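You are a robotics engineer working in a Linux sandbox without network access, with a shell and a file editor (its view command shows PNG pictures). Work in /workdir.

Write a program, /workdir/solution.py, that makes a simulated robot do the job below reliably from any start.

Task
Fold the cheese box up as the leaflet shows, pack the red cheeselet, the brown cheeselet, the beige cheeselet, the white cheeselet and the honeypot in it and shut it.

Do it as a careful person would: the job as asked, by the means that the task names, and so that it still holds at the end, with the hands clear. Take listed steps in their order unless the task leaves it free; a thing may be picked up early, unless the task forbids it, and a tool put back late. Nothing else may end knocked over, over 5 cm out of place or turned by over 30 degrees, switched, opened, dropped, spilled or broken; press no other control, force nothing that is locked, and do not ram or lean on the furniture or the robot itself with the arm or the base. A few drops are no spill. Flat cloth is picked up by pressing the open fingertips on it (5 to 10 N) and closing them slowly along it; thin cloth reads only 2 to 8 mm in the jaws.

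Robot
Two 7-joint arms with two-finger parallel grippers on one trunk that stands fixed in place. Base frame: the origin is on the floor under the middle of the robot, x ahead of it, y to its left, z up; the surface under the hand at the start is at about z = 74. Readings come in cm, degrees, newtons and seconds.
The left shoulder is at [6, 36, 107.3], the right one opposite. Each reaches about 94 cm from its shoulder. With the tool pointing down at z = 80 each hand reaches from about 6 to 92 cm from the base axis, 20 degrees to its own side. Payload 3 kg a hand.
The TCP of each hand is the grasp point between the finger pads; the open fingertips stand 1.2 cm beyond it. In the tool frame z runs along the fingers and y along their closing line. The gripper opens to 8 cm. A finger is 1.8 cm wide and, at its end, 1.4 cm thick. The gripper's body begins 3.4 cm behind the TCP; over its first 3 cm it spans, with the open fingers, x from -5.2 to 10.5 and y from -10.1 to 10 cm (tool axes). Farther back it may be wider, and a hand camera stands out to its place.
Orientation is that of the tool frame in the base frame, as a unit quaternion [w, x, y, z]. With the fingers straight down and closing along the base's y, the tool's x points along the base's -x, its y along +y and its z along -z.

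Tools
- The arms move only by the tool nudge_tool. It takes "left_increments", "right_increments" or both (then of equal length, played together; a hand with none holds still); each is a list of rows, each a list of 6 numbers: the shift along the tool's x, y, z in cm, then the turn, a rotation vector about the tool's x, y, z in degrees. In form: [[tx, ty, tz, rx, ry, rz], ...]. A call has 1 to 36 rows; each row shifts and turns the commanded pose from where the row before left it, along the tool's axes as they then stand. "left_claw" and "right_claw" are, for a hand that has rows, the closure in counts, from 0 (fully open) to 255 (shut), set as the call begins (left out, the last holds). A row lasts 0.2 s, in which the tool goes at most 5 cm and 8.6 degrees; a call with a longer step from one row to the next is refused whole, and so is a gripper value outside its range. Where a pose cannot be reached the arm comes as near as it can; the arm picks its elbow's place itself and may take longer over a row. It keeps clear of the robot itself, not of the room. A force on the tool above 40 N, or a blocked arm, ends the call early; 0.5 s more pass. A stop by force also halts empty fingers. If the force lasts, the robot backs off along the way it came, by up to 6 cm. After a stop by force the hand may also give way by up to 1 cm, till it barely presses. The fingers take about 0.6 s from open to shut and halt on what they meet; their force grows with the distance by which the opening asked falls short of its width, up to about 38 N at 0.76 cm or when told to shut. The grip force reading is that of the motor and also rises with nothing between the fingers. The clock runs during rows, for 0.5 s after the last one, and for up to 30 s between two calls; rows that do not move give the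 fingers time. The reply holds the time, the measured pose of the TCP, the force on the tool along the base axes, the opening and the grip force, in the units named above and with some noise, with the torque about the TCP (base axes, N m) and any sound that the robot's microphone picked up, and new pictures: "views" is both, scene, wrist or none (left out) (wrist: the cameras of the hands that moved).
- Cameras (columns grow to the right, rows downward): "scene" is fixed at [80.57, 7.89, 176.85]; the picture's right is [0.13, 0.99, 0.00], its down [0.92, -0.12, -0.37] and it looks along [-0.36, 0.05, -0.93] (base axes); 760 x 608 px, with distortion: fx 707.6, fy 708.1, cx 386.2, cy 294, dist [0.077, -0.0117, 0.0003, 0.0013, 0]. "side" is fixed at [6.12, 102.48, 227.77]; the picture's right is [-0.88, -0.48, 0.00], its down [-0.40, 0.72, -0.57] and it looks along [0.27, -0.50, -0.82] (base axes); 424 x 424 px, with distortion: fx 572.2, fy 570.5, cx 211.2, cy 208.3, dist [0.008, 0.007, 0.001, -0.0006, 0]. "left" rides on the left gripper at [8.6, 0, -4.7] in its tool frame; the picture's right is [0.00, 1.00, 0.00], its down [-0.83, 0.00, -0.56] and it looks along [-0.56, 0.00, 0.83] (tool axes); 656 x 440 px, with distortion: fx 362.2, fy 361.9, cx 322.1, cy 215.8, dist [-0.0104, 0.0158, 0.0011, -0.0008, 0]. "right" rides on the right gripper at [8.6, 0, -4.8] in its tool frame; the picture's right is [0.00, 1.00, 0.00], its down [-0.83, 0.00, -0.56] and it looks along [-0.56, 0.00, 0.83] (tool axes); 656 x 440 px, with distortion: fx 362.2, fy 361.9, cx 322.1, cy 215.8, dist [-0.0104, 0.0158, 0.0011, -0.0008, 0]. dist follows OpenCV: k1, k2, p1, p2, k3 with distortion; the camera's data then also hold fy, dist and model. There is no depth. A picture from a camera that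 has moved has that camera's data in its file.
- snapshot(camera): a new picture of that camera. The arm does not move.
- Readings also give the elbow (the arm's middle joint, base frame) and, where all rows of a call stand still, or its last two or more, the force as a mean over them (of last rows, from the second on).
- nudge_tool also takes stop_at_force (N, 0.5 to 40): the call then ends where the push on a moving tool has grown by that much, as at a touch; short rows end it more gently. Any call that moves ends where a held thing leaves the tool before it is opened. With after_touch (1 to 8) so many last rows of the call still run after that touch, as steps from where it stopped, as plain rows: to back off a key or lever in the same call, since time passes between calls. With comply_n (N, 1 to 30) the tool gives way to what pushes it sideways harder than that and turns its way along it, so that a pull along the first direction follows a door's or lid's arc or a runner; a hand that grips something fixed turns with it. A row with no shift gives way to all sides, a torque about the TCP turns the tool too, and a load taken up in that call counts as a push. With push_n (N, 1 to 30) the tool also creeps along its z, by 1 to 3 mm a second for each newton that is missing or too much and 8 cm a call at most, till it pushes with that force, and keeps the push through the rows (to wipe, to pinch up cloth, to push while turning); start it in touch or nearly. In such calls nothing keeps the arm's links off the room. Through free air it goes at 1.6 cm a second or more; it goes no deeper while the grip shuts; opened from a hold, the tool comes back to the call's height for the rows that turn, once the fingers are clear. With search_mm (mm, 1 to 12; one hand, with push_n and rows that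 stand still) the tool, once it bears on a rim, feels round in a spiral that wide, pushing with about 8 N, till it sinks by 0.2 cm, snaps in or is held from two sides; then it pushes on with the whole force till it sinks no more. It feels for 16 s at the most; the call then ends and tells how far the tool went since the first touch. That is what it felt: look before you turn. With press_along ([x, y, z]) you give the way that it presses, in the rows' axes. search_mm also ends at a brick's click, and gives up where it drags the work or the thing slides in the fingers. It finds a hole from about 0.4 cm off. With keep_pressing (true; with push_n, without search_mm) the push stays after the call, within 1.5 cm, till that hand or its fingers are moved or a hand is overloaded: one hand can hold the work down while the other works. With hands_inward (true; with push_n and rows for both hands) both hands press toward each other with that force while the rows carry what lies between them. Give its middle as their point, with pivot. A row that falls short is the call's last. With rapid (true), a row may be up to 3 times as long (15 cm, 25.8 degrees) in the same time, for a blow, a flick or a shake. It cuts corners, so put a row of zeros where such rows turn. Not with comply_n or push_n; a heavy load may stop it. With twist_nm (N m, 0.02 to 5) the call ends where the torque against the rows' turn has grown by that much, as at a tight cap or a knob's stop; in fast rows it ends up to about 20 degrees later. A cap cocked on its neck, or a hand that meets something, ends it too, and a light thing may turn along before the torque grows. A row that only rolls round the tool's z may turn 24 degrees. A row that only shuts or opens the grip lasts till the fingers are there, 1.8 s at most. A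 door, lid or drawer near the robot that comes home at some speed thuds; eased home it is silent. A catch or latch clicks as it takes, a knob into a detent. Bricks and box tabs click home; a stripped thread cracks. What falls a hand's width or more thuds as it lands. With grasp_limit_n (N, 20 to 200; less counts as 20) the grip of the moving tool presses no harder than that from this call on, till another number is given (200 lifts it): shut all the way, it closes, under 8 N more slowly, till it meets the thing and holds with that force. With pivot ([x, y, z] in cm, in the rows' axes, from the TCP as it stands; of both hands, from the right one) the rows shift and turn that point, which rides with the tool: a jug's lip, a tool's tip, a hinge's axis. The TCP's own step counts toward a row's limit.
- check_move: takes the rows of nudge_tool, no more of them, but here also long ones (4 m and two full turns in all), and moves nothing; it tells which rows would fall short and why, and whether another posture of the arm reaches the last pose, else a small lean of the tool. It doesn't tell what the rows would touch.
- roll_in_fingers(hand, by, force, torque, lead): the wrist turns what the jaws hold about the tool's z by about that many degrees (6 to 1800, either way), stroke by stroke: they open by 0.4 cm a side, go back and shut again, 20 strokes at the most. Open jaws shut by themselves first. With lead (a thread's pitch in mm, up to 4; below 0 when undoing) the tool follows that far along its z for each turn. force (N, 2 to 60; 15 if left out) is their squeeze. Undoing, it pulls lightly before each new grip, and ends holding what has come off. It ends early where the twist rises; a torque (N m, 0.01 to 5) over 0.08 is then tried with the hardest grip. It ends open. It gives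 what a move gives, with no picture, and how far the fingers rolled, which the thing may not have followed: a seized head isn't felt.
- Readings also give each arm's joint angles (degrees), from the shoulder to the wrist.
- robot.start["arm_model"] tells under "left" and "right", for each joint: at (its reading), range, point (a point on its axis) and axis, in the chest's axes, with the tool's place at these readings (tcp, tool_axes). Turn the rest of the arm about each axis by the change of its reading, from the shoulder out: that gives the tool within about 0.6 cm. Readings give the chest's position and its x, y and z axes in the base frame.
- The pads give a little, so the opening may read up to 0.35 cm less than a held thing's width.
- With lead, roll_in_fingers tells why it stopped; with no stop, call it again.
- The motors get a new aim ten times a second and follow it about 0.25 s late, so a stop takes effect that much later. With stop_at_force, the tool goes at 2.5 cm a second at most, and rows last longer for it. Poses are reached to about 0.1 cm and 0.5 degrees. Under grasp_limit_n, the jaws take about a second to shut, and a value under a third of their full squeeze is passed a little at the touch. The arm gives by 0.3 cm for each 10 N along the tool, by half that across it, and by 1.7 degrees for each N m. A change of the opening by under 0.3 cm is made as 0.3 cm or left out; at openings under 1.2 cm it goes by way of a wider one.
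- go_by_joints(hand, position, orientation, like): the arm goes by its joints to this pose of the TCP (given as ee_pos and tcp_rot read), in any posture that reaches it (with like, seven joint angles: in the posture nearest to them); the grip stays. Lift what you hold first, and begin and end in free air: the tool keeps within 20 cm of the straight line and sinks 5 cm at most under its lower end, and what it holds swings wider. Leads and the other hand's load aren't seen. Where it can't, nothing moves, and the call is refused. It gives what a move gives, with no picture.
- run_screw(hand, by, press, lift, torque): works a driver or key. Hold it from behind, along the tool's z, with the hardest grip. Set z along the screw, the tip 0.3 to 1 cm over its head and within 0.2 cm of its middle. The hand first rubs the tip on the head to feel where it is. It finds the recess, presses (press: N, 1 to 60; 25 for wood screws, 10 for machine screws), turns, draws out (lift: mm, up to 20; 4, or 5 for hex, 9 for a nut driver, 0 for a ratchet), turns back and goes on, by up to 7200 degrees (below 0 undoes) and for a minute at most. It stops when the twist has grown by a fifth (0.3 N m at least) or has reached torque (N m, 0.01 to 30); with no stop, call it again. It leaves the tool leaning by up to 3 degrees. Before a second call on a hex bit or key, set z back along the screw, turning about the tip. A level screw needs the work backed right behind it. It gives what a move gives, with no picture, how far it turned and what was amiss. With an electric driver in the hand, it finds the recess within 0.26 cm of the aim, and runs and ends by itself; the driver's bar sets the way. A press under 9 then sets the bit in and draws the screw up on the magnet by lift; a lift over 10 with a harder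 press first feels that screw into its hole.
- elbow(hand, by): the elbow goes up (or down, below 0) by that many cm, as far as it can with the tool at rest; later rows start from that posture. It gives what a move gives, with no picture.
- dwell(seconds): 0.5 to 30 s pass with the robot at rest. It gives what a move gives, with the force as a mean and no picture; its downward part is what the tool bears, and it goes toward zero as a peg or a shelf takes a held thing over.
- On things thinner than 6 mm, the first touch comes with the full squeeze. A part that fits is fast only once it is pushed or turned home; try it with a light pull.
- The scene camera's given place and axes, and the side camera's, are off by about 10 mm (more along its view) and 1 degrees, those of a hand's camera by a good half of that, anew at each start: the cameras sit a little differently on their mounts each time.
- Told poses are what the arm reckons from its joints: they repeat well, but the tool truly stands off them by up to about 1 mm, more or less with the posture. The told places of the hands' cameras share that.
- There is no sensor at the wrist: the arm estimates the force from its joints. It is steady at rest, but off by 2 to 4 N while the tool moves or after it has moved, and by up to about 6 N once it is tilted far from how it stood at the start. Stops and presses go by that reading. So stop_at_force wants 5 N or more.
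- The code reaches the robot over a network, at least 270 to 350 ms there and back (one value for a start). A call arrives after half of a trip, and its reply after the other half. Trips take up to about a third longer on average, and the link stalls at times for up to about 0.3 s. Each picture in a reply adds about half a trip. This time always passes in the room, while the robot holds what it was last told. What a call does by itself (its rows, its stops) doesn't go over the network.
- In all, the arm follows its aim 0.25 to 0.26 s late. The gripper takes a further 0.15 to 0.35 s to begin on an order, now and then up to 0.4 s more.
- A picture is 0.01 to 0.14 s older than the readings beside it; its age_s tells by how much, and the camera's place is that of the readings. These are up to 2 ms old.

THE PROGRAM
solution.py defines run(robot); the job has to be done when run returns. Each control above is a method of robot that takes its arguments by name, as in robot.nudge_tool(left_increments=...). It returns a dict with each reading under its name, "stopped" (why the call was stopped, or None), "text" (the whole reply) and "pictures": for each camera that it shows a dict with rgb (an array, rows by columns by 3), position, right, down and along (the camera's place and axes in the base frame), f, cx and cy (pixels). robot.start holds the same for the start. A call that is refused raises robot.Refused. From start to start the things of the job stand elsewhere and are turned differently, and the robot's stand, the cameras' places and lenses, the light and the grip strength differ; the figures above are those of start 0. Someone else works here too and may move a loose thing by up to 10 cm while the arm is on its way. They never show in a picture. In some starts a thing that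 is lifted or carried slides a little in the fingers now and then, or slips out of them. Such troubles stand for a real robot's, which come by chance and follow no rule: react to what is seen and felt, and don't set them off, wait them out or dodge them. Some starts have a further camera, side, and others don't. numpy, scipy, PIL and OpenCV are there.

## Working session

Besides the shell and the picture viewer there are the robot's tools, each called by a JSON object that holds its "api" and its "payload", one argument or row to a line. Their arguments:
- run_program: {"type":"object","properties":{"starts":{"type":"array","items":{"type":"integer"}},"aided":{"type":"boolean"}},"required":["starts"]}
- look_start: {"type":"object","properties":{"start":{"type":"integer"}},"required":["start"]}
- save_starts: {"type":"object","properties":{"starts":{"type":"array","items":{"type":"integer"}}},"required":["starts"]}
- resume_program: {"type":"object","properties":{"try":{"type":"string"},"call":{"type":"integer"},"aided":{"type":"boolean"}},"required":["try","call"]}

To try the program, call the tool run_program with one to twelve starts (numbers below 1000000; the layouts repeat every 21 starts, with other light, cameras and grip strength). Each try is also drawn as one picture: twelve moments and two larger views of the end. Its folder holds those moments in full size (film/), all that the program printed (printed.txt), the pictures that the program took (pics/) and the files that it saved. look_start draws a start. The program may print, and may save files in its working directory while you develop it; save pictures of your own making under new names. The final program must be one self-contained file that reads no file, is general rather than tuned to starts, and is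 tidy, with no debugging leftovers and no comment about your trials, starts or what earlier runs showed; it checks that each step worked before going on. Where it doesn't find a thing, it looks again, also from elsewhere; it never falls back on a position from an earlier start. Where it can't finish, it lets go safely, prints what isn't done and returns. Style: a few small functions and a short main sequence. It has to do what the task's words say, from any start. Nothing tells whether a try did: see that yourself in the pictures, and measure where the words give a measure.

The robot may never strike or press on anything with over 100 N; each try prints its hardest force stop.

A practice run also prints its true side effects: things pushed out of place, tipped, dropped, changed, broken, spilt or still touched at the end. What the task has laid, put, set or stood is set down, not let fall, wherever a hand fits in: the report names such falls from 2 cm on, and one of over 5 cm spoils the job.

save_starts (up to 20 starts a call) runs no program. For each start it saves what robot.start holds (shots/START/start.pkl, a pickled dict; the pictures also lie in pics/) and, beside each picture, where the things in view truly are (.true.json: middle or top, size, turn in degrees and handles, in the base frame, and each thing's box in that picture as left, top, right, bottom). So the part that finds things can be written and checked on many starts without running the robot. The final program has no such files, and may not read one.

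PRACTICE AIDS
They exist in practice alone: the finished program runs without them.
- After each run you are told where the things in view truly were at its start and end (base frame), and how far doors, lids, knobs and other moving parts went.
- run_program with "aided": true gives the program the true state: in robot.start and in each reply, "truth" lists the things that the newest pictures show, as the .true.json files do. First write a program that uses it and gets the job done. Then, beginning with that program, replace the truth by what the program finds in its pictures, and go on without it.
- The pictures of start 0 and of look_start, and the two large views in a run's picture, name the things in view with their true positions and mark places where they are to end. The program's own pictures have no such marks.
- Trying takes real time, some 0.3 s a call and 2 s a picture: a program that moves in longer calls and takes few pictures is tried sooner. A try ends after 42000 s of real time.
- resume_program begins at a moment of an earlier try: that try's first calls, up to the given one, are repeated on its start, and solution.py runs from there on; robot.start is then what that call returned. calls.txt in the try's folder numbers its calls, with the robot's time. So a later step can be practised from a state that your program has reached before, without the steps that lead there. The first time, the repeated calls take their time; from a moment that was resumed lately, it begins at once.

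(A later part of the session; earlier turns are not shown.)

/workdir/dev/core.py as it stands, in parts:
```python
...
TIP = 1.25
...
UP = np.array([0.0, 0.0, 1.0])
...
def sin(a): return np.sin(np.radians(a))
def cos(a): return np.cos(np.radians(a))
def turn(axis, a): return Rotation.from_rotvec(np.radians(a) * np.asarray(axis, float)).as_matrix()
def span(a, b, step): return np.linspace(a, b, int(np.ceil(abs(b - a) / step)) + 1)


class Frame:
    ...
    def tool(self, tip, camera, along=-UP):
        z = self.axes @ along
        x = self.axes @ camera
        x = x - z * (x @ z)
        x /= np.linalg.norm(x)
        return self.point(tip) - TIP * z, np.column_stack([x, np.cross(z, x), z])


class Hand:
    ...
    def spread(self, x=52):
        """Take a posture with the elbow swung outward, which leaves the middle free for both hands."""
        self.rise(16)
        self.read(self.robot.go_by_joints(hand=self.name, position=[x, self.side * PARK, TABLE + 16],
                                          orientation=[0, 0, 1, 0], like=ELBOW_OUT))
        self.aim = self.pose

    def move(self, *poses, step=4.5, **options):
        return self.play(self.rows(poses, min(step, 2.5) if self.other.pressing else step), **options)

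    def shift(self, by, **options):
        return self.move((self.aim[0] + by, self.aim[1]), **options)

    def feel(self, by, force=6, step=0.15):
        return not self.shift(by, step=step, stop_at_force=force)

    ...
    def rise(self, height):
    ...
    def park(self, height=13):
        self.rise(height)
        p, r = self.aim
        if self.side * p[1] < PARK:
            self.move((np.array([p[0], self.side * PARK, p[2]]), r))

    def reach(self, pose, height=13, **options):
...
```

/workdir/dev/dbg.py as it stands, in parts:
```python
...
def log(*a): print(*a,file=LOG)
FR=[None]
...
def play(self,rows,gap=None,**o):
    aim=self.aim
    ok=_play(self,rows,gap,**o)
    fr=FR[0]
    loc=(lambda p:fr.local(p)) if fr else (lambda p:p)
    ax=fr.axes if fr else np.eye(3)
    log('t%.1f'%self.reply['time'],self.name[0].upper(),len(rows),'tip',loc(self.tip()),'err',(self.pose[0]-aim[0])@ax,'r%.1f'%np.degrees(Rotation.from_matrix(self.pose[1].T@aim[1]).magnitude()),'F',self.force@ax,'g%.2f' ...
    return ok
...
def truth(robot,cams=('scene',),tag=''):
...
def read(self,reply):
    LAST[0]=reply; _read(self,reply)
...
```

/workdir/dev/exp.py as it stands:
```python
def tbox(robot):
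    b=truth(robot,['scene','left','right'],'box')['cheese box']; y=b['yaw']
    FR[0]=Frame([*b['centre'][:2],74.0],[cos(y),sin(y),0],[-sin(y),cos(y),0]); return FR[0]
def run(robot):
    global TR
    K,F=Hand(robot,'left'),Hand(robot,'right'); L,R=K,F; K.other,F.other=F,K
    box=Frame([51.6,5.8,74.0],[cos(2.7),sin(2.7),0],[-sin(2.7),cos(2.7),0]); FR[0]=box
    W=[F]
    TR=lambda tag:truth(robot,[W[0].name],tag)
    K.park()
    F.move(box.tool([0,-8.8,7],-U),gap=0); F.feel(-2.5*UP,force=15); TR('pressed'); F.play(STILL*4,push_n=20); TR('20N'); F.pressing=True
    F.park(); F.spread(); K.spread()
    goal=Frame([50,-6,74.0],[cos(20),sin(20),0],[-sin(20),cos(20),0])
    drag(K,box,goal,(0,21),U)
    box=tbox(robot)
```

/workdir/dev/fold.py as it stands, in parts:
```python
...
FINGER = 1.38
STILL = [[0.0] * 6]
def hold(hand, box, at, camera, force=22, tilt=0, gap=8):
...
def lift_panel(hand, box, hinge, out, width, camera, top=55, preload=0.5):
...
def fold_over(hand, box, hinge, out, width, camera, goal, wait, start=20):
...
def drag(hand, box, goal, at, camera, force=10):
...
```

```bash
cd /workdir && dev/lg | sed -E 's/ [LR][BF]E=[0-9.]*//g; s/ +/ /g' | cut -c1-220; tail -1 $(ls -d runs/* | tail -1)/calls.txt
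```

```text
t389.0 L 3 tip [ 0.23 22.23 13.08] err [0.05 0.02 0.03] r0.2 F [-0.07 -1.4 0.5 ] g7.96 E [ 17 37 138] oF [ 0.57 -0.63 1.4 ] 
t390.3 R 2 tip [ 0.02 -8.78 7.03] err [0.02 0.02 0.03] r0.3 F [0.73 0.67 2.2 ] g1.24 E [ 12 -10 126] oF [-1.27 -1.54 -0.9 ] 
t394.7 R 17 tip [ 0.03 -8.74 5.24] err [0.03 0.06 0.74] r0.3 F [0.75 1.07 2.3 ] g0.00 E [ 13 -9 125] oF [-1.07 -1.45 -0.9 ] STOP row 17 (right hand): the force on the tool changed by as much as ['heard: click, click']
 TRUTH pressed [51.6, 5.8, 74.2] 3.0 0 FW=89.5 IW=95.8 LS=88.9 LID=0.0 RLW=0.1 RS=88.9 WT=83.3
t396.9 R 4 tip [ 0.03 -8.7 5.19] err [ 0. 0.03 -0.05] r0.3 F [-3.66 0.97 19.3 ] g0.00 E [ 13 -9 125] oF [-1.27 -1.44 -1. ] 
 TRUTH 20N [51.6, 5.8, 74.2] 3.0 0 FW=89.6 IW=92.6 LS=89.0 LID=0.0 RLW=0.1 RS=89.0 WT=86.6
t398.6 R 2 tip [ 0.01 -8.8 5.89] err [-0.02 -0.09 -0.8 ] r0.3 F [ 0.29 -0.31 1.8 ] g0.00 E [ 12 -10 125] oF [-1.51 -0.13 -0.5 ] 
t399.9 R 2 tip [ 0. -8.71 12.99] err [-0.01 0.08 -0.01] r0.0 F [0.36 1.28 0.1 ] g0.00 E [ 10 -12 129] oF [-1.42 -0.33 -0.2 ] 
t402.1 R 6 tip [ -1.16 -33.7 13.08] err [0. 0.07 0.08] r0.2 F [0.08 1.6 0.9 ] g0.00 E [ 14 -18 134] oF [-1.51 -0.13 0.2 ] 
t403.1 R 1 tip [ -1.17 -33.75 16.09] err [0. 0.03 0.09] r0.2 F [0.32 0.49 0.8 ] g0.00 E [ 12 -19 134] oF [-1.77 -1.52 0.5 ] 
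t407.4 L 1 tip [ 0.21 22.28 16.04] err [0.03 0.07 0.04] r0.1 F [-0.02 1.6 -0.2 ] g7.96 E [ 14 34 139] oF [-0.65 1.13 1.9 ] 
t415.4 L 25 tip [ 0.03 20.91 1.06] err [ 0.04 -0.09 0.06] r0.3 F [-0.49 0.12 -0.8 ] g7.96 E [ 25 60 118] oF [-0.09 0.3 0.3 ] 
t417.8 L 11 tip [ 0.02 20.97 0.21] err [ 0.02 -0.03 0.71] r0.2 F [ 0. 0.1 -0.3] g7.96 E [ 26 60 117] oF [0.33 0.59 0. ] STOP row 8 (left hand): the force on the tool changed by as much as w 
t419.5 L 4 tip [ 0.03 20.97 0.18] err [ 0.01 -0. -0.03] r0.1 F [-2.1 2.2 10.4] g7.97 E [ 26 60 117] oF [0.33 0.59 0.1 ] 
t421.1 L 3 tip [ 0.03 20.97 0.18] err [ 0.05 -0.04 -0.03] r0.1 F [-2. 2.2 10.3] g7.97 E [ 26 60 117] oF [0.23 0.69 0.1 ] 
t422.5 L 3 tip [ 0.03 20.97 0.19] err [ 0.09 -0.09 -0.02] r0.4 F [1.04 0.85 7.8 ] g7.97 E [ 26 60 117] oF [0.33 0.59 0.1 ] 
t427.8 L 22 tip [-8.53 8.41 0.23] err [-0.06 0.03 0.02] r0.3 F [3.62 2.53 6.9 ] g7.94 E [ 31 54 118] oF [0.12 0.39 0. ] 
t429.2 L 2 tip [-8.49 8.35 1.45] err [ 0.04 -0.06 -0.28] r0.2 F [0. 0. 1.] g7.96 E [ 31 54 118] oF [0.12 0.49 0. ] 
t430.4 L 2 tip [-8.46 8.4 7.06] err [0.03 0.05 0.06] r0.1 F [ 1.31 0.24 -0.8 ] g7.96 E [ 29 55 121] oF [-1.07 0.75 -0.5 ] 
 TRUTH box [49.2, -1.5, 74.2] 13.0 0 BW=-0.0 LLW=0.1 LS=89.0 LID=0.0 FLAP=0.0 RLW=0.1 RS=89.0
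194 431.9 s snapshot
```

```bash
cd /workdir
python3 - <<'EOF'
s=open('/workdir/dev/exp.py').read()
s=s[:s.index('def run')]+'''def run(robot):
    global TR
    K,F=Hand(robot,'left'),Hand(robot,'right'); L,R=K,F; K.other,F.other=F,K
    W=[F]
    TR=lambda tag:truth(robot,[W[0].name],tag)
    box=tbox(robot)
    goal=Frame([50,-7,74.0],[cos(20),sin(20),0],[-sin(20),cos(20),0])
    drag(K,box,goal,(0,17),U,22)
    box=tbox(robot)
    hold(K,box,(6,27),U,tilt=-10)
    log('off',lift_panel(F,box,np.array([-8.2,22,0]),-U,3.85,-V,top=50))
    F.park(7); K.park(7); W[0]=K
    hold(F,box,(-6,22),-U,tilt=-10)
    log('off',lift_panel(K,box,np.array([8.2,27,0]),U,3.85,V,top=50))
    K.park(7); F.rise(7)
    hold(F,box,(0,12.4),-U)
    for s in (1,-1):
        fold_over(K,box,np.array([s*8.2,28.5,0]),s*U,3.85,V,165,0)
    F.rise(13); K.rise(13)
    truth(robot,['scene','left','right'],'end')
'''
open('/workdir/dev/exp.py','w').write(s)
EOF
dev/mk
```

```text
(no output)
```

{"api": "resume_program", "payload": {
  "try": "034_start15",
  "call": 191,
  "aided": true
}}

```text
start 15: the program ran to its end; ended at 571 s after 78 calls; force stops 1, the hardest at 40 N; side effects: none; picture: runs/035_start15/film.png
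truly, at the start (base frame, cm): cheese box middle [51.5, 5.8, 74.1], turned 3.0 degrees; red cheeselet middle [44.6, 47.6, 75.2], turned 106.0 degrees; cheese box inside top [51.5, 6.0, 74.3], turned 3.0 degrees; brown cheeselet middle [63.6, 48.2, 75.2], turned 24.0 degrees; beige cheeselet middle [75.3, 31.6, 75.2], turned 150.0 degrees; white cheeselet middle [60.9, -23.9, 75.2], turned -144.0 degrees; honeypot middle [79.2, -22.6, 75.5], turned 165.0 degrees; cheese box wall top middle [52.1, -8.6, 74.1], turned to -0.0 degrees (shut 90.0, open 0.0); cheese box front wall middle [52.0, -5.8, 74.1], turned to -0.0 degrees (shut 90.0, open 0.0); cheese box inner wall middle [52.2, -11.3, 74.1], turned to 0.0 degrees (shut 90.0, open 0.0); cheese box left front ear middle [40.9, -6.4, 74.1], turned to -0.0 degrees (shut 90.0, open 0.0); cheese box left lid wing middle [40.4, 28.4, 74.1], turned to 0.0 degrees (shut 90.0, open 0.0); cheese box left side middle [40.4, 5.3, 74.1], turned to 0.0 degrees (shut 90.0, open 0.0); cheese box right front ear middle [63.1, -5.4, 74.1], turned to -0.0 degrees (shut 90.0, open 0.0); cheese box lid middle [50.5, 28.5, 74.1], turned to 0.0 degrees (shut 90.0, open 0.0); cheese box lid flap middle [50.0, 39.1, 74.1], turned to 0.0 degrees (shut 90.0, open 0.0)
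truly, at the end (base frame, cm): cheese box middle [49.5, -3.5, 74.2], turned 17.0 degrees; red cheeselet middle [44.6, 47.6, 75.2], turned 106.0 degrees; cheese box inside top [49.4, -3.3, 74.3], turned 17.0 degrees; brown cheeselet middle [63.6, 48.2, 75.2], turned 24.0 degrees; beige cheeselet middle [75.3, 31.6, 75.2], turned 150.0 degrees; white cheeselet middle [60.9, -23.9, 75.2], turned -144.0 degrees; honeypot middle [79.2, -22.6, 75.5], turned 165.0 degrees; cheese box left back ear middle [40.9, 3.8, 76.6], turned to 74.7 degrees (shut 90.0, open 0.0); cheese box right back ear middle [52.5, 7.3, 76.6], turned to 75.8 degrees (shut 90.0, open 0.0); cheese box back wall middle [46.1, 7.6, 74.1], turned to -0.0 degrees (shut 90.0, open 0.0); cheese box lid flap middle [39.7, 28.4, 74.2], turned to 0.2 degrees (shut 90.0, open 0.0); cheese box left lid wing middle [33.1, 15.6, 74.7], turned to 16.2 degrees (shut 90.0, open 0.0); cheese box lid middle [42.8, 18.2, 74.1], turned to 0.0 degrees (shut 90.0, open 0.0); cheese box right lid wing middle [50.8, 21.0, 76.1], turned to 82.8 degrees (shut 90.0, open 0.0); cheese box left side middle [41.2, -6.1, 76.6], turned to 89.0 degrees (shut 90.0, open 0.0); cheese box right side middle [57.8, -1.0, 76.6], turned to 89.0 degrees (shut 90.0, open 0.0)
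truly, parts that move: cheese box wall top turns from 90 (shut) to 0 (open) degrees: -0 at the start, -0 to 86.8 on the way, 86.8 at the end; cheese box front wall turns from 90 (shut) to 0 (open) degrees: -0 at the start, -0 to 89.6 on the way, 89.4 at the end; cheese box inner wall turns from 90 (shut) to 0 (open) degrees: 0 at the start, 0 to 101.2 on the way, 92.3 at the end; cheese box left front ear turns from 90 (shut) to 0 (open) degrees: -0 at the start, -0 to -0 on the way, -0 at the end; cheese box left lid wing turns from 90 (shut) to 0 (open) degrees: 0 at the start, 0 to 37.3 on the way, 16.2 at the end; cheese box left side turns from 90 (shut) to 0 (open) degrees: 0 at the start, 0 to 89 on the way, 89 at the end; cheese box right front ear turns from 90 (shut) to 0 (open) degrees: -0 at the start, -0 to 89.6 on the way, 89.6 at the end; cheese box lid turns from 90 (shut) to 0 (open) degrees: 0 at the start, 0 to 0.1 on the way, 0 at the end
```

```bash
cd /workdir && dev/tr 200 | sed -E 's/ [LR][BF]E=[0-9.]*//g; s/ [LR]S=[0-9.]*//g'; dev/lg | grep -E "limit|reach|click" | cut -c1-300;  tail -1 $(ls -d runs/* | tail -1)/calls.txt
```

```text
 TRUTH box [49.2, -1.5, 74.2] 13.0 0
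t445.6 L 2 tip [-1.23 14.17 6.96] err [-0.1 0. -0.04] r0.1 F [ 0.55 -0.74 0.6 ] g7.96 E [ 30 53 121] oF [-0.49 0.11 0.4 ] 
 TRUTH box [49.4, -3.7, 74.2] 16.0 0 WT=86.8
t477.1 R 17 tip [-12.28 22. 2.52] err [-0.35 0.07 -0.03] r0.5 F [-11.56 -4.38 2. ] g0.00 E [ -2 -8 122] oF [10.25 2.37 20.3 ] 
 TRUTH lifted [49.8, -3.5, 74.2] 16.0 0 LLW=37.3 RLW=1.5
t481.0 R 3 tip [-13.84 21.95 2.16] err [0.1 0.02 0.03] r0.1 F [-0.1 0.76 0.3 ] g0.00 E [ -3 -8 122] oF [ 8.44 2.57 21.5 ] 
off 0.18613220693869126
t503.3 R 3 tip [-5.75 21.96 0.41] err [ 0.13 0.18 -0.02] r0.3 F [ 0.29 -0.08 22.1 ] g8.00 E [ -1 -6 117] oF [ 0.8 1.33 -0.8 ] 
RES CLEARANCE 1.3 left [14.13 27. 1.85]
t518.6 L 17 tip [12.35 27.2 2.59] err [0.37 0.2 0.11] r0.5 F [11.22 2.5 2.1 ] g0.00 E [ 27 55 123] oF [-7.87 -3.88 19.8 ] 
 TRUTH lifted [49.6, -3.4, 74.2] 17.0 0 LLW=16.2 RLW=40.3
t522.5 L 3 tip [13.93 26.95 2.12] err [-0.06 -0.04 0.06] r0.1 F [-0.15 -0.16 0.8 ] g0.00 E [ 28 55 122] oF [-7.41 -3.7 21.8 ] 
off 0.2406397788740322
t540.8 L 7 tip [13.99 28.42 0.22] err [-0. -0.08 0.02] r0.1 F [ 1.47 -0.32 1.4 ] g0.00 E [ 28 55 121] oF [-1.02 0.08 22.4 ] 
RES CLEARANCE 0.9 left [ 6.96 28.5 2.26]
t547.7 L 30 tip [ 6.82 28.36 1.31] err [-0.14 -0.14 0.3 ] r0.2 F [-1.32 0.48 7.2 ] g0.00 E [ 26 55 124] oF [-0.78 0.54 21.6 ] 
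 TRUTH over [49.6, -3.4, 74.1] 17.0 0 LLW=16.2 RLW=153.9
RES CLEARANCE 0.8 left [11.63 28.5 3.56]
t553.3 L 3 tip [11.53 28.46 8.33] err [-0.1 -0.04 0.02] r0.2 F [ 0.8 -1.58 1.2 ] g0.00 E [ 24 56 127] oF [-1.03 0.4 21.6 ] 
 TRUTH rest [49.6, -3.4, 74.1] 17.0 0 LLW=16.2 RLW=82.9
t559.5 L 20 tip [-7.34 35.04 13.12] err [ 6.66 6.54 12.92] r0.0 F [ 0.26 -0.91 0.4 ] g0.00 E [ 4 54 135] oF [-0.7 0.1 21.5] ["left hand out of reach, approached as far as the arm can: row 9 (row 9: th
RES CLEARANCE 0.9 left [-6.96 28.5 2.26]
t560.6 L 36 tip [-7.37 35.01 13.04] err [-0.4 6.51 12.03] r0.1 F [-0.01 -1.14 0.7 ] g0.00 E [ 4 54 135] oF [-1.14 0.74 21.7 ] ["left hand out of reach, approached as far as the arm can: row 1 (row 1: 
 TRUTH over [49.6, -3.4, 74.1] 17.0 0 LLW=16.2 RLW=82.8
RES CLEARANCE 0.9 left [-11.63 28.5 3.56]
t564.3 L 3 tip [-7.07 31.38 8.66] err [ 0.04 0.03 -3.6 ] r0.0 F [ 0.25 0.87 -0.6 ] g0.00 E [ 13 43 138] oF [-1.58 -0.07 22.3 ] ['left hand out of reach, approached as far as the arm can: row 2 (row 2:
 TRUTH rest [49.6, -3.4, 74.1] 17.0 0 LLW=16.2 RLW=82.8
t568.8 L 1 tip [-7.11 31.39 12.94] err [-0.04 0.01 -0.06] r0.0 F [1.13 0.3 0.2 ] g0.00 E [ 8 51 136] oF [-0.14 -0.48 0.4 ] 
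 TRUTH end [49.5, -3.5, 74.2] 17.0 0 LLW=16.2 RLW=82.8
t442.9 L 11 tip [-1.2  14.21  0.23] err [1.4  2.78 0.01] r3.2 F [-0.13  0.75  2.4 ] g7.94 E [ 33  52 117] oF [-0.05  0.22  0.2 ] STOP row 8 (left hand): the force on the tool passed its limit at 40  
t559.5 L 20 tip [-7.34 35.04 13.12] err [ 6.66  6.54 12.92] r0.0 F [ 0.26 -0.91  0.4 ] g0.00 E [  4  54 135] oF [-0.7  0.1 21.5]  ["left hand out of reach, approached as far as the arm can: row 9 (row 9: the arm would meet the robot's body; short by 2.2 cm and 0.0 degrees)"]
t560.6 L 36 tip [-7.37 35.01 13.04] err [-0.4   6.51 12.03] r0.1 F [-0.01 -1.14  0.7 ] g0.00 E [  4  54 135] oF [-1.14  0.74 21.7 ]  ["left hand out of reach, approached as far as the arm can: row 1 (row 1: the arm would meet the robot's body; short by 2.2 cm and 0.0 degrees)"]
t562.9 L 17 tip [-7.11 31.34  6.26] err [4.53 2.84 3.95] r0.1 F [ 0.58 -0.89  0.6 ] g0.00 E [ 15  37 139] oF [-1.19  0.55 21.7 ]  ['left hand out of reach, approached as far as the arm can: row 4 (row 4: the arm would meet the other arm; short by 1.4 cm and 0.0 degrees)']
t564.3 L 3 tip [-7.07 31.38  8.66] err [ 0.04  0.03 -3.6 ] r0.0 F [ 0.25  0.87 -0.6 ] g0.00 E [ 13  43 138] oF [-1.58 -0.07 22.3 ]  ['left hand out of reach, approached as far as the arm can: row 2 (row 2: the arm would meet the other arm; short by 1.6 cm and 0.0 degrees)']
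269 570.3 s snapshot
```

```bash
cd /workdir
cat >> dev/fold.py <<'EOF'


def pinch_up(hand, box, hinge, out, width, camera, top=38, force=18, lean=2.5):
    axis = np.cross(box.axes @ out, UP)
    p, r = box.tool(hinge + (width + 0.4 - 4) * out + 0.15 * UP, camera)
    r = turn(axis, -lean) @ r
    hand.reach((p + 0.8 * UP, r), gap=8, height=6)
    hand.feel(-1.5 * UP)
    press = dict(push_n=force)
    hand.play(STILL * 4, **press)
    hand.aim = hand.pose
    gap = 6.9
    hand.play(STILL * 4, gap=gap, **press); TR('shut')
    log('RES grip', hand.reply[hand.name + '_grasp_force'], hand.reply[hand.name + '_moment'])
    o = box.axes @ out
    done = -lean
    for a0, a1, g in ((0, 16, None), (16, 28, 6.55), (28, top, 6.2)):
        gap = g or gap
        p, r = hand.aim
        along = r[:, 1] * np.sign(r[:, 1] @ o)
        pivot = p + TIP * r[:, 2] - (gap / 2 + FINGER) * along
        d = gap + FINGER - width
        roll = np.degrees(np.arctan2(width * sin(a1), d + width * cos(a1))) - done
        done += roll
        way = [(pivot + turn(axis, x) @ (p - pivot), turn(axis, x) @ r) for x in span(0, roll, 1.2)[1:]]
        hand.move(*way, gap=g, **press); TR(a1)
        log('RES grip', hand.reply[hand.name + '_grasp_force'], hand.reply[hand.name + '_moment'])
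    hand.aim = hand.pose
    hand.play(STILL * 3, gap=8)
    hand.shift(5 * UP - 4 * hand.aim[1][:, 2])
    TR('rest')
EOF
python3 - <<'EOF'
s=open('/workdir/dev/exp.py').read()
s=s[:s.index('def run')]+'''def run(robot):
    global TR
    K,F=Hand(robot,'left'),Hand(robot,'right'); L,R=K,F; K.other,F.other=F,K
    box=Frame([51.5,5.8,74.0],[cos(2.5),sin(2.5),0],[-sin(2.5),cos(2.5),0]); FR[0]=box
    W=[F]
    TR=lambda tag:truth(robot,[W[0].name],tag)
    F.spread(); K.spread(); K.shift(10*V)
    pinch_up(F,box,np.array([-8.65,0,0]),-U,4.85,-V)
    pinch_up(F,box,np.array([8.65,0,0]),U,4.85,-V,force=14)
'''
open('/workdir/dev/exp.py','w').write(s)
EOF
dev/mk
```

```text
(no output)
```

{"api": "run_program", "payload": {
  "starts": [15],
  "aided": true
}}

```text
start 15: the program ran to its end; ended at 61 s after 32 calls; force stops 0; side effects: none; picture: runs/036_start15/film.png
truly, at the start (base frame, cm): cheese box middle [51.5, 5.8, 74.1], turned 3.0 degrees; red cheeselet middle [44.6, 47.6, 75.2], turned 106.0 degrees; cheese box inside top [51.5, 6.0, 74.3], turned 3.0 degrees; brown cheeselet middle [63.6, 48.2, 75.2], turned 24.0 degrees; beige cheeselet middle [75.3, 31.6, 75.2], turned 150.0 degrees; white cheeselet middle [60.9, -23.9, 75.2], turned -144.0 degrees; honeypot middle [79.2, -22.6, 75.5], turned 165.0 degrees; cheese box wall top middle [52.1, -8.6, 74.1], turned to -0.0 degrees (shut 90.0, open 0.0); cheese box front wall middle [52.0, -5.8, 74.1], turned to -0.0 degrees (shut 90.0, open 0.0); cheese box inner wall middle [52.2, -11.3, 74.1], turned to 0.0 degrees (shut 90.0, open 0.0); cheese box left front ear middle [40.9, -6.4, 74.1], turned to -0.0 degrees (shut 90.0, open 0.0); cheese box left lid wing middle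 [40.4, 28.4, 74.1], turned to 0.0 degrees (shut 90.0, open 0.0); cheese box left side middle [40.4, 5.3, 74.1], turned to 0.0 degrees (shut 90.0, open 0.0); cheese box right front ear middle [63.1, -5.4, 74.1], turned to -0.0 degrees (shut 90.0, open 0.0); cheese box lid middle [50.5, 28.5, 74.1], turned to 0.0 degrees (shut 90.0, open 0.0); cheese box lid flap middle [50.0, 39.1, 74.1], turned to 0.0 degrees (shut 90.0, open 0.0)
truly, at the end (base frame, cm): cheese box middle [51.4, 6.1, 74.2], turned 3.0 degrees; red cheeselet middle [44.6, 47.6, 75.2], turned 106.0 degrees; cheese box inside top [51.4, 6.2, 74.3], turned 3.0 degrees; brown cheeselet middle [63.6, 48.2, 75.2], turned 24.0 degrees; beige cheeselet middle [75.3, 31.6, 75.2], turned 150.0 degrees; white cheeselet middle [60.9, -23.9, 75.2], turned -144.0 degrees; honeypot middle [79.2, -22.6, 75.5], turned 165.0 degrees; cheese box right side middle [62.5, 6.6, 74.2], turned to 0.0 degrees (shut 90.0, open 0.0); cheese box lid flap middle [49.9, 39.4, 74.2], turned to 0.0 degrees (shut 90.0, open 0.0); cheese box right front ear middle [63.1, -5.2, 74.2], turned to 0.1 degrees (shut 90.0, open 0.0); cheese box right back ear middle [62.0, 18.1, 74.2], turned to 0.1 degrees (shut 90.0, open 0.0); cheese box front wall middle [52.0, -5.6, 74.2], turned to 0.0 degrees (shut 90.0, open 0.0); cheese box back wall middle [50.9, 17.7, 74.2], turned to -0.0 degrees (shut 90.0, open 0.0); cheese box lid middle [50.4, 28.8, 74.1], turned to 0.0 degrees (shut 90.0, open 0.0); cheese box wall top middle [52.1, -8.3, 74.2], turned to -0.0 degrees (shut 90.0, open 0.0); cheese box right lid wing middle [60.5, 29.6, 74.2], turned to 0.0 degrees (shut 90.0, open 0.0)
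truly, parts that move: cheese box wall top turns from 90 (shut) to 0 (open) degrees: -0 at the start, -0 to -0 on the way, -0 at the end; cheese box front wall turns from 90 (shut) to 0 (open) degrees: -0 at the start, -0 to 0.1 on the way, 0 at the end; cheese box inner wall turns from 90 (shut) to 0 (open) degrees: 0 at the start, 0 to 0 on the way, -0 at the end; cheese box left front ear turns from 90 (shut) to 0 (open) degrees: -0 at the start, -0 to 0.2 on the way, 0.2 at the end; cheese box left lid wing turns from 90 (shut) to 0 (open) degrees: 0 at the start, 0 to 0 on the way, 0 at the end; cheese box left side turns from 90 (shut) to 0 (open) degrees: 0 at the start, 0 to 0.6 on the way, 0.6 at the end; cheese box right front ear turns from 90 (shut) to 0 (open) degrees: -0 at the start, -0 to 0.1 on the way, 0.1 at the end; cheese box lid turns from 90 (shut) to 0 (open) degrees: 0 at the start, 0 to 0 on the way, 0 at the end
```

```bash
cd /workdir && dev/lg | sed -E 's/ [A-Z]+=-?0\.[0-4]//g; s/ +/ /g; s/oF.*STOP/STOP/; s/oF \[[^]]*\]//' | cut -c1-170
```

```text
t8.6 L 3 tip [ 1.88 32.18 14.67] err [-0.01 0. -0.11] r0.3 F [-0.62 -0.47 -0.5 ] g8.00 E [ 14 54 133]  
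t13.9 R 22 tip [-9.91 0.07 1.02] err [-0.06 0.06 0.07] r0.2 F [-0.21 -0.19 -0.4 ] g8.00 E [ 36 -35 119]  
t16.6 R 11 tip [-9.86 0.08 0.19] err [-0.02 0.07 0.74] r0.3 F [-0.11 -0.3 0.6 ] g8.00 E [ 37 -35 119] STOP row 9 (right hand): the force on the tool changed by as much as
t18.3 R 4 tip [-9.88 0.08 0.14] err [ 0. 0.01 -0.05] r0.7 F [-1.84 -5.42 17.5 ] g7.99 E [ 37 -35 118]  
t20.1 R 4 tip [-9.94 0.17 0.14] err [-0.07 0.08 0. ] r0.3 F [-1.86 -3.72 17.2 ] g6.92 E [ 37 -35 118]  
 TRUTH shut [51.6, 5.9, 74.1] 2.0 0
RES grip 1.4 [0.19, 0.6, 0.11]
t23.5 R 10 tip [-9.82 0.18 0.75] err [-0.07 0.09 -0.38] r2.5 F [-6.77 -3.81 20.5 ] g6.77 E [ 37 -36 117]  
 TRUTH 16 [51.7, 5.9, 74.1] 2.0 0 LS=0.6
RES grip 0.2 [-0.04, -0.8, -0.21]
t26.4 R 7 tip [-9.54 0.21 1.23] err [ 0.05 0.12 -0.5 ] r2.7 F [-4.87 -1.49 22.3 ] g6.35 E [ 38 -37 115]  
 TRUTH 28 [51.6, 5.9, 74.1] 2.0 0 LS=0.6
RES grip 0.1 [-0.17, -0.94, -0.17]
t29.3 R 7 tip [-9.32 0.23 1.76] err [ 0.07 0.14 -0.5 ] r2.6 F [-3.15 -3.37 24.8 ] g6.34 E [ 38 -36 114]  
 TRUTH 38 [51.6, 5.9, 74.1] 2.0 0 LS=0.6
RES grip 0.0 [-0.16, -1.03, -0.22]
t33.0 R 3 tip [-9.28 0.37 2.2 ] err [0.02 0.14 0.45] r1.1 F [-2.26 0.9 5.4 ] g7.90 E [ 38 -36 114]  
t34.3 R 2 tip [-7.63 0.02 9.51] err [ 0.18 -0.2 -0.95] r1.8 F [ 0.55 1.18 -0.3 ] g7.94 E [ 37 -37 117]  
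 TRUTH rest [52.4, 6.0, 74.2] 3.0 0 LS=0.6
t37.3 R 8 tip [ -9.07 -33.41 9.59] err [0.02 0.04 0.08] r0.2 F [0.95 1.16 0.1 ] g7.94 E [ 23 -60 123]  
t41.1 R 14 tip [9.86 0.06 0.92] err [ 0.01 0.07 -0.03] r0.4 F [-0.33 1.72 0. ] g7.94 E [ 38 -32 111]  
t43.2 R 11 tip [ 9.96 -0.01 0.46] err [ 0.11 -0.01 1.01] r0.3 F [0.72 0.47 0.2 ] g7.94 E [ 38 -32 110] STOP row 7 (right hand): the force on the tool changed by as much a
t45.0 R 4 tip [9.98 0.04 0.38] err [ 0. 0.05 -0.08] r1.1 F [-3.88 -4.03 13.7 ] g7.90 E [ 38 -32 111]  
t47.0 R 4 tip [10.15 0.03 0.3 ] err [ 0.16 -0.02 -0.08] r0.6 F [ 1.1 -2.35 13. ] g6.92 E [ 38 -32 111]  
 TRUTH shut [52.3, 6.1, 74.2] 3.0 0
RES grip 0.5 [-0.04, -0.57, -0.02]
t50.5 R 10 tip [10. 0.08 0.82] err [ 0.14 0.04 -0.55] r2.1 F [ 4.09 -2.68 17. ] g6.82 E [ 38 -33 113]  
 TRUTH 16 [52.2, 6.1, 74.1] 3.0 0
RES grip 0.1 [0.24, 0.7, 0.03]
t53.2 R 7 tip [9.72 0.12 1.39] err [ 0.01 0.07 -0.59] r2.0 F [ 2.38 -2.91 17.4 ] g6.43 E [ 38 -33 115]  
 TRUTH 28 [52.3, 6.1, 74.1] 3.0 0
RES grip 0.1 [0.19, 0.71, 0.03]
t56.1 R 7 tip [9.46 0.08 1.85] err [-0.03 0.04 -0.65] r2.1 F [-0.33 -2.99 19.1 ] g6.04 E [ 37 -33 116]  
 TRUTH 38 [52.3, 6.1, 74.1] 3.0 0
RES grip 0.0 [0.15, 0.74, 0.14]
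t59.3 R 3 tip [9.45 0.09 2.31] err [0. 0.01 0.46] r0.8 F [ 2.07 -0.79 4.9 ] g7.94 E [ 37 -33 117]  
t60.6 R 2 tip [7.71 0.05 9.62] err [-0.17 -0.02 -0.91] r0.8 F [-0.61 -0.17 -0.5 ] g8.00 E [ 35 -34 122]  
 TRUTH rest [51.4, 6.1, 74.2] 3.0 0
```

```bash
cd /workdir && python3 - <<'EOF'
s=open('/workdir/dev/fold.py').read()
s=s.replace("lean=2.5):","lean=0.7, gap=6.6):").replace("    gap = 6.9\n","").replace("(16, 28, 6.55), (28, top, 6.2)","(16, 28, gap - 0.35), (28, top, gap - 0.7)")
s=s.replace("""    hand.aim = hand.pose
    hand.play(STILL * 3, gap=8)
    hand.shift(5 * UP - 4 * hand.aim[1][:, 2])
""","""    hand.aim = hand.pose
    hand.play(STILL * 3, gap=8)
    hand.shift(1 * UP, step=0.5)
    hand.shift(7 * UP)
""")
open('/workdir/dev/fold.py','w').write(s)
s=open('/workdir/dev/exp.py').read()
s=s.replace("4.85,-V,force=14)","4.85,-V,force=22,lean=1.2)\n    F.park()\n    pinch_up(K,box,np.array([8.2,24,0]),U,3.85,V,force=20,lean=0.3,gap=6.4)")
s=s.replace("    pinch_up(K,","    W[0]=K\n    pinch_up(K,")
open('/workdir/dev/exp.py','w').write(s)
EOF
dev/mk
```

```text
(no output)
```

{"api": "run_program", "payload": {
  "starts": [15],
  "aided": true
}}

```text
start 15: the program ran to its end; ended at 91 s after 51 calls; force stops 1, the hardest at 42 N; side effects: none; picture: runs/037_start15/film.png
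truly, at the start (base frame, cm): cheese box middle [51.5, 5.8, 74.1], turned 3.0 degrees; red cheeselet middle [44.6, 47.6, 75.2], turned 106.0 degrees; cheese box inside top [51.5, 6.0, 74.3], turned 3.0 degrees; brown cheeselet middle [63.6, 48.2, 75.2], turned 24.0 degrees; beige cheeselet middle [75.3, 31.6, 75.2], turned 150.0 degrees; white cheeselet middle [60.9, -23.9, 75.2], turned -144.0 degrees; honeypot middle [79.2, -22.6, 75.5], turned 165.0 degrees; cheese box wall top middle [52.1, -8.6, 74.1], turned to -0.0 degrees (shut 90.0, open 0.0); cheese box front wall middle [52.0, -5.8, 74.1], turned to -0.0 degrees (shut 90.0, open 0.0); cheese box inner wall middle [52.2, -11.3, 74.1], turned to 0.0 degrees (shut 90.0, open 0.0); cheese box left front ear middle [40.9, -6.4, 74.1], turned to -0.0 degrees (shut 90.0, open 0.0); cheese box left lid wing middle [40.4, 28.4, 74.1], turned to 0.0 degrees (shut 90.0, open 0.0); cheese box left side middle [40.4, 5.3, 74.1], turned to 0.0 degrees (shut 90.0, open 0.0); cheese box right front ear middle [63.1, -5.4, 74.1], turned to -0.0 degrees (shut 90.0, open 0.0); cheese box lid middle [50.5, 28.5, 74.1], turned to 0.0 degrees (shut 90.0, open 0.0); cheese box lid flap middle [50.0, 39.1, 74.1], turned to 0.0 degrees (shut 90.0, open 0.0)
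truly, at the end (base frame, cm): cheese box middle [52.6, 6.3, 74.2], turned 5.0 degrees; red cheeselet middle [44.6, 47.6, 75.2], turned 106.0 degrees; cheese box inside top [52.6, 6.4, 74.3], turned 5.0 degrees; brown cheeselet middle [63.6, 48.2, 75.2], turned 24.0 degrees; beige cheeselet middle [75.3, 31.6, 75.2], turned 150.0 degrees; white cheeselet middle [60.9, -23.9, 75.2], turned -144.0 degrees; honeypot middle [79.2, -22.6, 75.5], turned 165.0 degrees; cheese box right lid wing middle [60.6, 30.2, 74.2], turned to 0.1 degrees (shut 90.0, open 0.0); cheese box lid middle [50.5, 28.9, 74.1], turned to 0.0 degrees (shut 90.0, open 0.0); cheese box right back ear middle [62.6, 18.8, 74.2], turned to 0.2 degrees (shut 90.0, open 0.0); cheese box lid flap middle [49.5, 39.5, 74.2], turned to 0.0 degrees (shut 90.0, open 0.0); cheese box back wall middle [51.5, 17.9, 74.2], turned to -0.0 degrees (shut 90.0, open 0.0); cheese box left lid wing middle [40.4, 28.3, 74.2], turned to 0.0 degrees (shut 90.0, open 0.0); cheese box inner wall middle [54.1, -10.8, 74.2], turned to -0.0 degrees (shut 90.0, open 0.0); cheese box left back ear middle [40.5, 16.8, 74.5], turned to 0.2 degrees (shut 90.0, open 0.0); cheese box wall top middle [53.9, -8.1, 74.2], turned to -0.0 degrees (shut 90.0, open 0.0)
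truly, parts that move: cheese box wall top turns from 90 (shut) to 0 (open) degrees: -0 at the start, -0 to -0 on the way, -0 at the end; cheese box front wall turns from 90 (shut) to 0 (open) degrees: -0 at the start, -0 to 0.3 on the way, 0.1 at the end; cheese box inner wall turns from 90 (shut) to 0 (open) degrees: 0 at the start, 0 to 0 on the way, -0 at the end; cheese box left front ear turns from 90 (shut) to 0 (open) degrees: -0 at the start, -0 to 0.3 on the way, 0.3 at the end; cheese box left lid wing turns from 90 (shut) to 0 (open) degrees: 0 at the start, 0 to 0 on the way, 0 at the end; cheese box left side turns from 90 (shut) to 0 (open) degrees: 0 at the start, 0 to 27.2 on the way, 8.6 at the end; cheese box right front ear turns from 90 (shut) to 0 (open) degrees: -0 at the start, -0 to 0.3 on the way, 0.3 at the end; cheese box lid turns from 90 (shut) to 0 (open) degrees: 0 at the start, 0 to 0 on the way, 0 at the end
```

```bash
cd /workdir && dev/lg | sed -E 's/ [A-Z]+=-?0\.[0-4]//g; s/ +/ /g; s/oF.*STOP/STOP/; s/oF \[[^]]*\]//; s/E \[[^]]*\]//' | cut -c1-130 | tail -n +4
```

```text
t17.7 R 4 tip [-9.72 0.1 0.14] err [ 0.02 -0. -0.05] r1.0 F [-4.18 -6.22 17.6 ] g7.94   
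t19.6 R 4 tip [-9.69 0.17 0.13] err [ 0.02 0.08 -0.01] r0.6 F [-1.54 -3.24 16.7 ] g6.84   
 TRUTH shut [51.9, 5.9, 74.1] 3.0 0
RES grip 11.4 [0.13, -0.23, 0.03]
t22.8 R 9 tip [-9.65 0.18 0.72] err [-0.02 0.08 -0.27] r1.6 F [-5.69 -4.26 19.5 ] g6.77   
 TRUTH 16 [51.9, 5.9, 74.1] 3.0 0 LS=13.3
RES grip 9.2 [0.02, -1.06, -0.1]
t25.7 R 7 tip [-9.44 0.2 1.36] err [ 0.06 0.1 -0.25] r1.1 F [-4.68 -4.1 21.7 ] g6.58   
 TRUTH 28 [51.9, 5.9, 74.1] 3.0 0 LS=27.2
RES grip 13.3 [-0.24, -0.87, -0.19]
t27.6 R 7 tip [-9.42 0.27 1.57] err [-0.27 0.18 -0.52] r8.1 F [-0.16 1.01 0.4 ] g6.26  STOP row 2 (right hand): the force on the t
 TRUTH 38 [53.5, 6.2, 74.1] 4.0 0 LS=8.6
RES grip 0.4 [-0.12, 0.0, 0.1]
t29.9 R 3 tip [-9.43 0.32 1.76] err [-0.01 0.05 0.19] r0.2 F [-1.58 0.57 4.8 ] g7.94   
t31.5 R 3 tip [-9.38 0.21 2.55] err [ 0.05 -0.06 -0.02] r0.3 F [0.23 0.79 0.5 ] g7.97   
t32.7 R 2 tip [-9.34 0.21 9.57] err [ 0.09 -0.06 0. ] r0.1 F [ 0.06 1.3 -0.3 ] g7.97   
 TRUTH rest [54.2, 6.4, 74.2] 5.0 0 LS=8.6
t35.8 R 8 tip [-10.94 -33.48 9.54] err [-0.04 -0.11 -0.03] r0.3 F [ 1.04 0.96 -0.8 ] g7.97   
t39.8 R 15 tip [ 9.9 -0.09 0.81] err [ 0.04 -0.08 -0.14] r0.3 F [-1.29 0.36 1.4 ] g7.97   
t42.1 R 11 tip [10.02 -0.07 0.38] err [ 0.15 -0.07 0.93] r0.2 F [1.02 0.46 0.3 ] g7.97  STOP row 8 (right hand): the force on the 
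t43.8 R 4 tip [10.01 -0.07 0.25] err [-0.03 0. -0.13] r0.8 F [-6.03 -5.04 23. ] g7.92   
t45.9 R 4 tip [10.24 -0.09 0.26] err [ 0.23 -0.02 0.01] r0.0 F [-0.14 -3.2 21.4 ] g6.71   
 TRUTH shut [54.0, 6.4, 74.1] 5.0 0
RES grip 3.5 [-0.05, -0.4, 0.17]
t49.3 R 10 tip [10.12 -0.07 0.75] err [ 0.24 -0.01 -0.38] r2.3 F [ 3.14 -3.74 24.2 ] g6.54   
 TRUTH 16 [54.0, 6.4, 74.1] 5.0 0
RES grip 0.1 [0.09, 1.12, -0.06]
t52.1 R 7 tip [ 9.84 -0.05 1.23] err [ 0.13 0.01 -0.51] r2.7 F [ 0.61 -4.43 24.5 ] g6.13   
 TRUTH 28 [54.1, 6.4, 74.1] 5.0 0 LS=8.6
RES grip 0.1 [0.15, 0.97, 0.11]
t55.0 R 7 tip [ 9.53 -0.01 1.74] err [ 0.03 0.05 -0.53] r2.4 F [-0.17 -4. 25.7 ] g5.71   
 TRUTH 38 [54.1, 6.4, 74.1] 5.0 0 LS=8.6
RES grip 0.0 [0.05, 0.91, 0.07]
t58.7 R 3 tip [ 9.57 -0.07 2.32] err [ 0.07 -0.05 0.59] r1.2 F [ 3.57 -0.86 5.8 ] g7.93   
t60.1 R 3 tip [ 9.51 -0.04 2.28] err [-0.02 -0.03 -0.46] r0.2 F [-1.76 -5.93 17.9 ] g7.94   
t61.4 R 2 tip [ 9.45 -0.09 8.54] err [-0.1 -0.08 -1.21] r1.3 F [ 0.44 -1.32 -0.6 ] g8.00   
 TRUTH rest [53.1, 6.4, 74.2] 4.0 0
t63.2 R 2 tip [ 9.49 -0.18 13.11] err [ 0.04 -0.08 -0.01] r0.2 F [ 0.33 0.79 -0.4 ] g8.00   
t65.7 R 8 tip [ 7.88 -34.26 13.02] err [-0.07 -0.11 -0.1 ] r0.4 F [-0.85 -1.16 -0.9 ] g8.00   
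t69.6 L 15 tip [ 8.35 23.96 0.99] err [-0.1 -0.04 0.04] r0.2 F [0.92 0.36 0.5 ] g8.00   
t72.2 L 11 tip [ 8.41 24. 0.2 ] err [-0.04 -0. 0.75] r0.2 F [0.32 0.49 1.3 ] g8.00  STOP row 8 (left hand): the force on the tool 
t73.8 L 4 tip [ 8.42 24. 0.18] err [ 0.01 -0. -0.02] r0.0 F [-5.27 3.03 18.8 ] g7.98   
t75.8 L 4 tip [ 8.51 24. 0.16] err [ 0.08 0.01 -0.02] r0.2 F [-3.29 2.55 20. ] g6.50   
 TRUTH shut [53.1, 6.3, 74.2] 4.0 0
RES grip 5.3 [-0.07, 0.07, -0.11]
t78.6 L 7 tip [ 8.41 24.01 0.6 ] err [ 0.06 0.01 -0.23] r1.4 F [ 0.8 2.27 20.9 ] g6.35   
 TRUTH 16 [53.1, 6.3, 74.2] 4.0 0
RES grip 0.1 [0.01, 0.81, -0.12]
t81.2 L 6 tip [ 8.23 23.95 0.95] err [-0.01 -0.04 -0.37] r1.8 F [-2.17 3.1 22. ] g6.02   
 TRUTH 28 [53.2, 6.3, 74.2] 4.0 0
RES grip 0.0 [0.26, 0.99, -0.05]
t83.8 L 6 tip [ 8.05 23.96 1.35] err [-0.06 -0.03 -0.41] r1.5 F [-2.96 3.23 21.7 ] g5.68   
 TRUTH 38 [53.2, 6.3, 74.2] 4.0 0
RES grip 0.0 [-0.01, 0.93, -0.03]
t87.4 L 3 tip [ 8.09 23.91 1.84] err [ 0.07 -0.05 0.5 ] r1.1 F [ 3.97 -0.77 6.4 ] g7.94   
t88.9 L 3 tip [ 8.09 23.93 1.9 ] err [ 0.04 -0.04 -0.45] r0.4 F [-1.94 -0.82 11.8 ] g7.98   
t90.1 L 2 tip [ 8.03 23.99 8.52] err [-0.04 0.02 -0.84] r1.2 F [ 1.59 -0.17 0.8 ] g8.00   
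 TRUTH rest [52.6, 6.3, 74.2] 5.0 0
```

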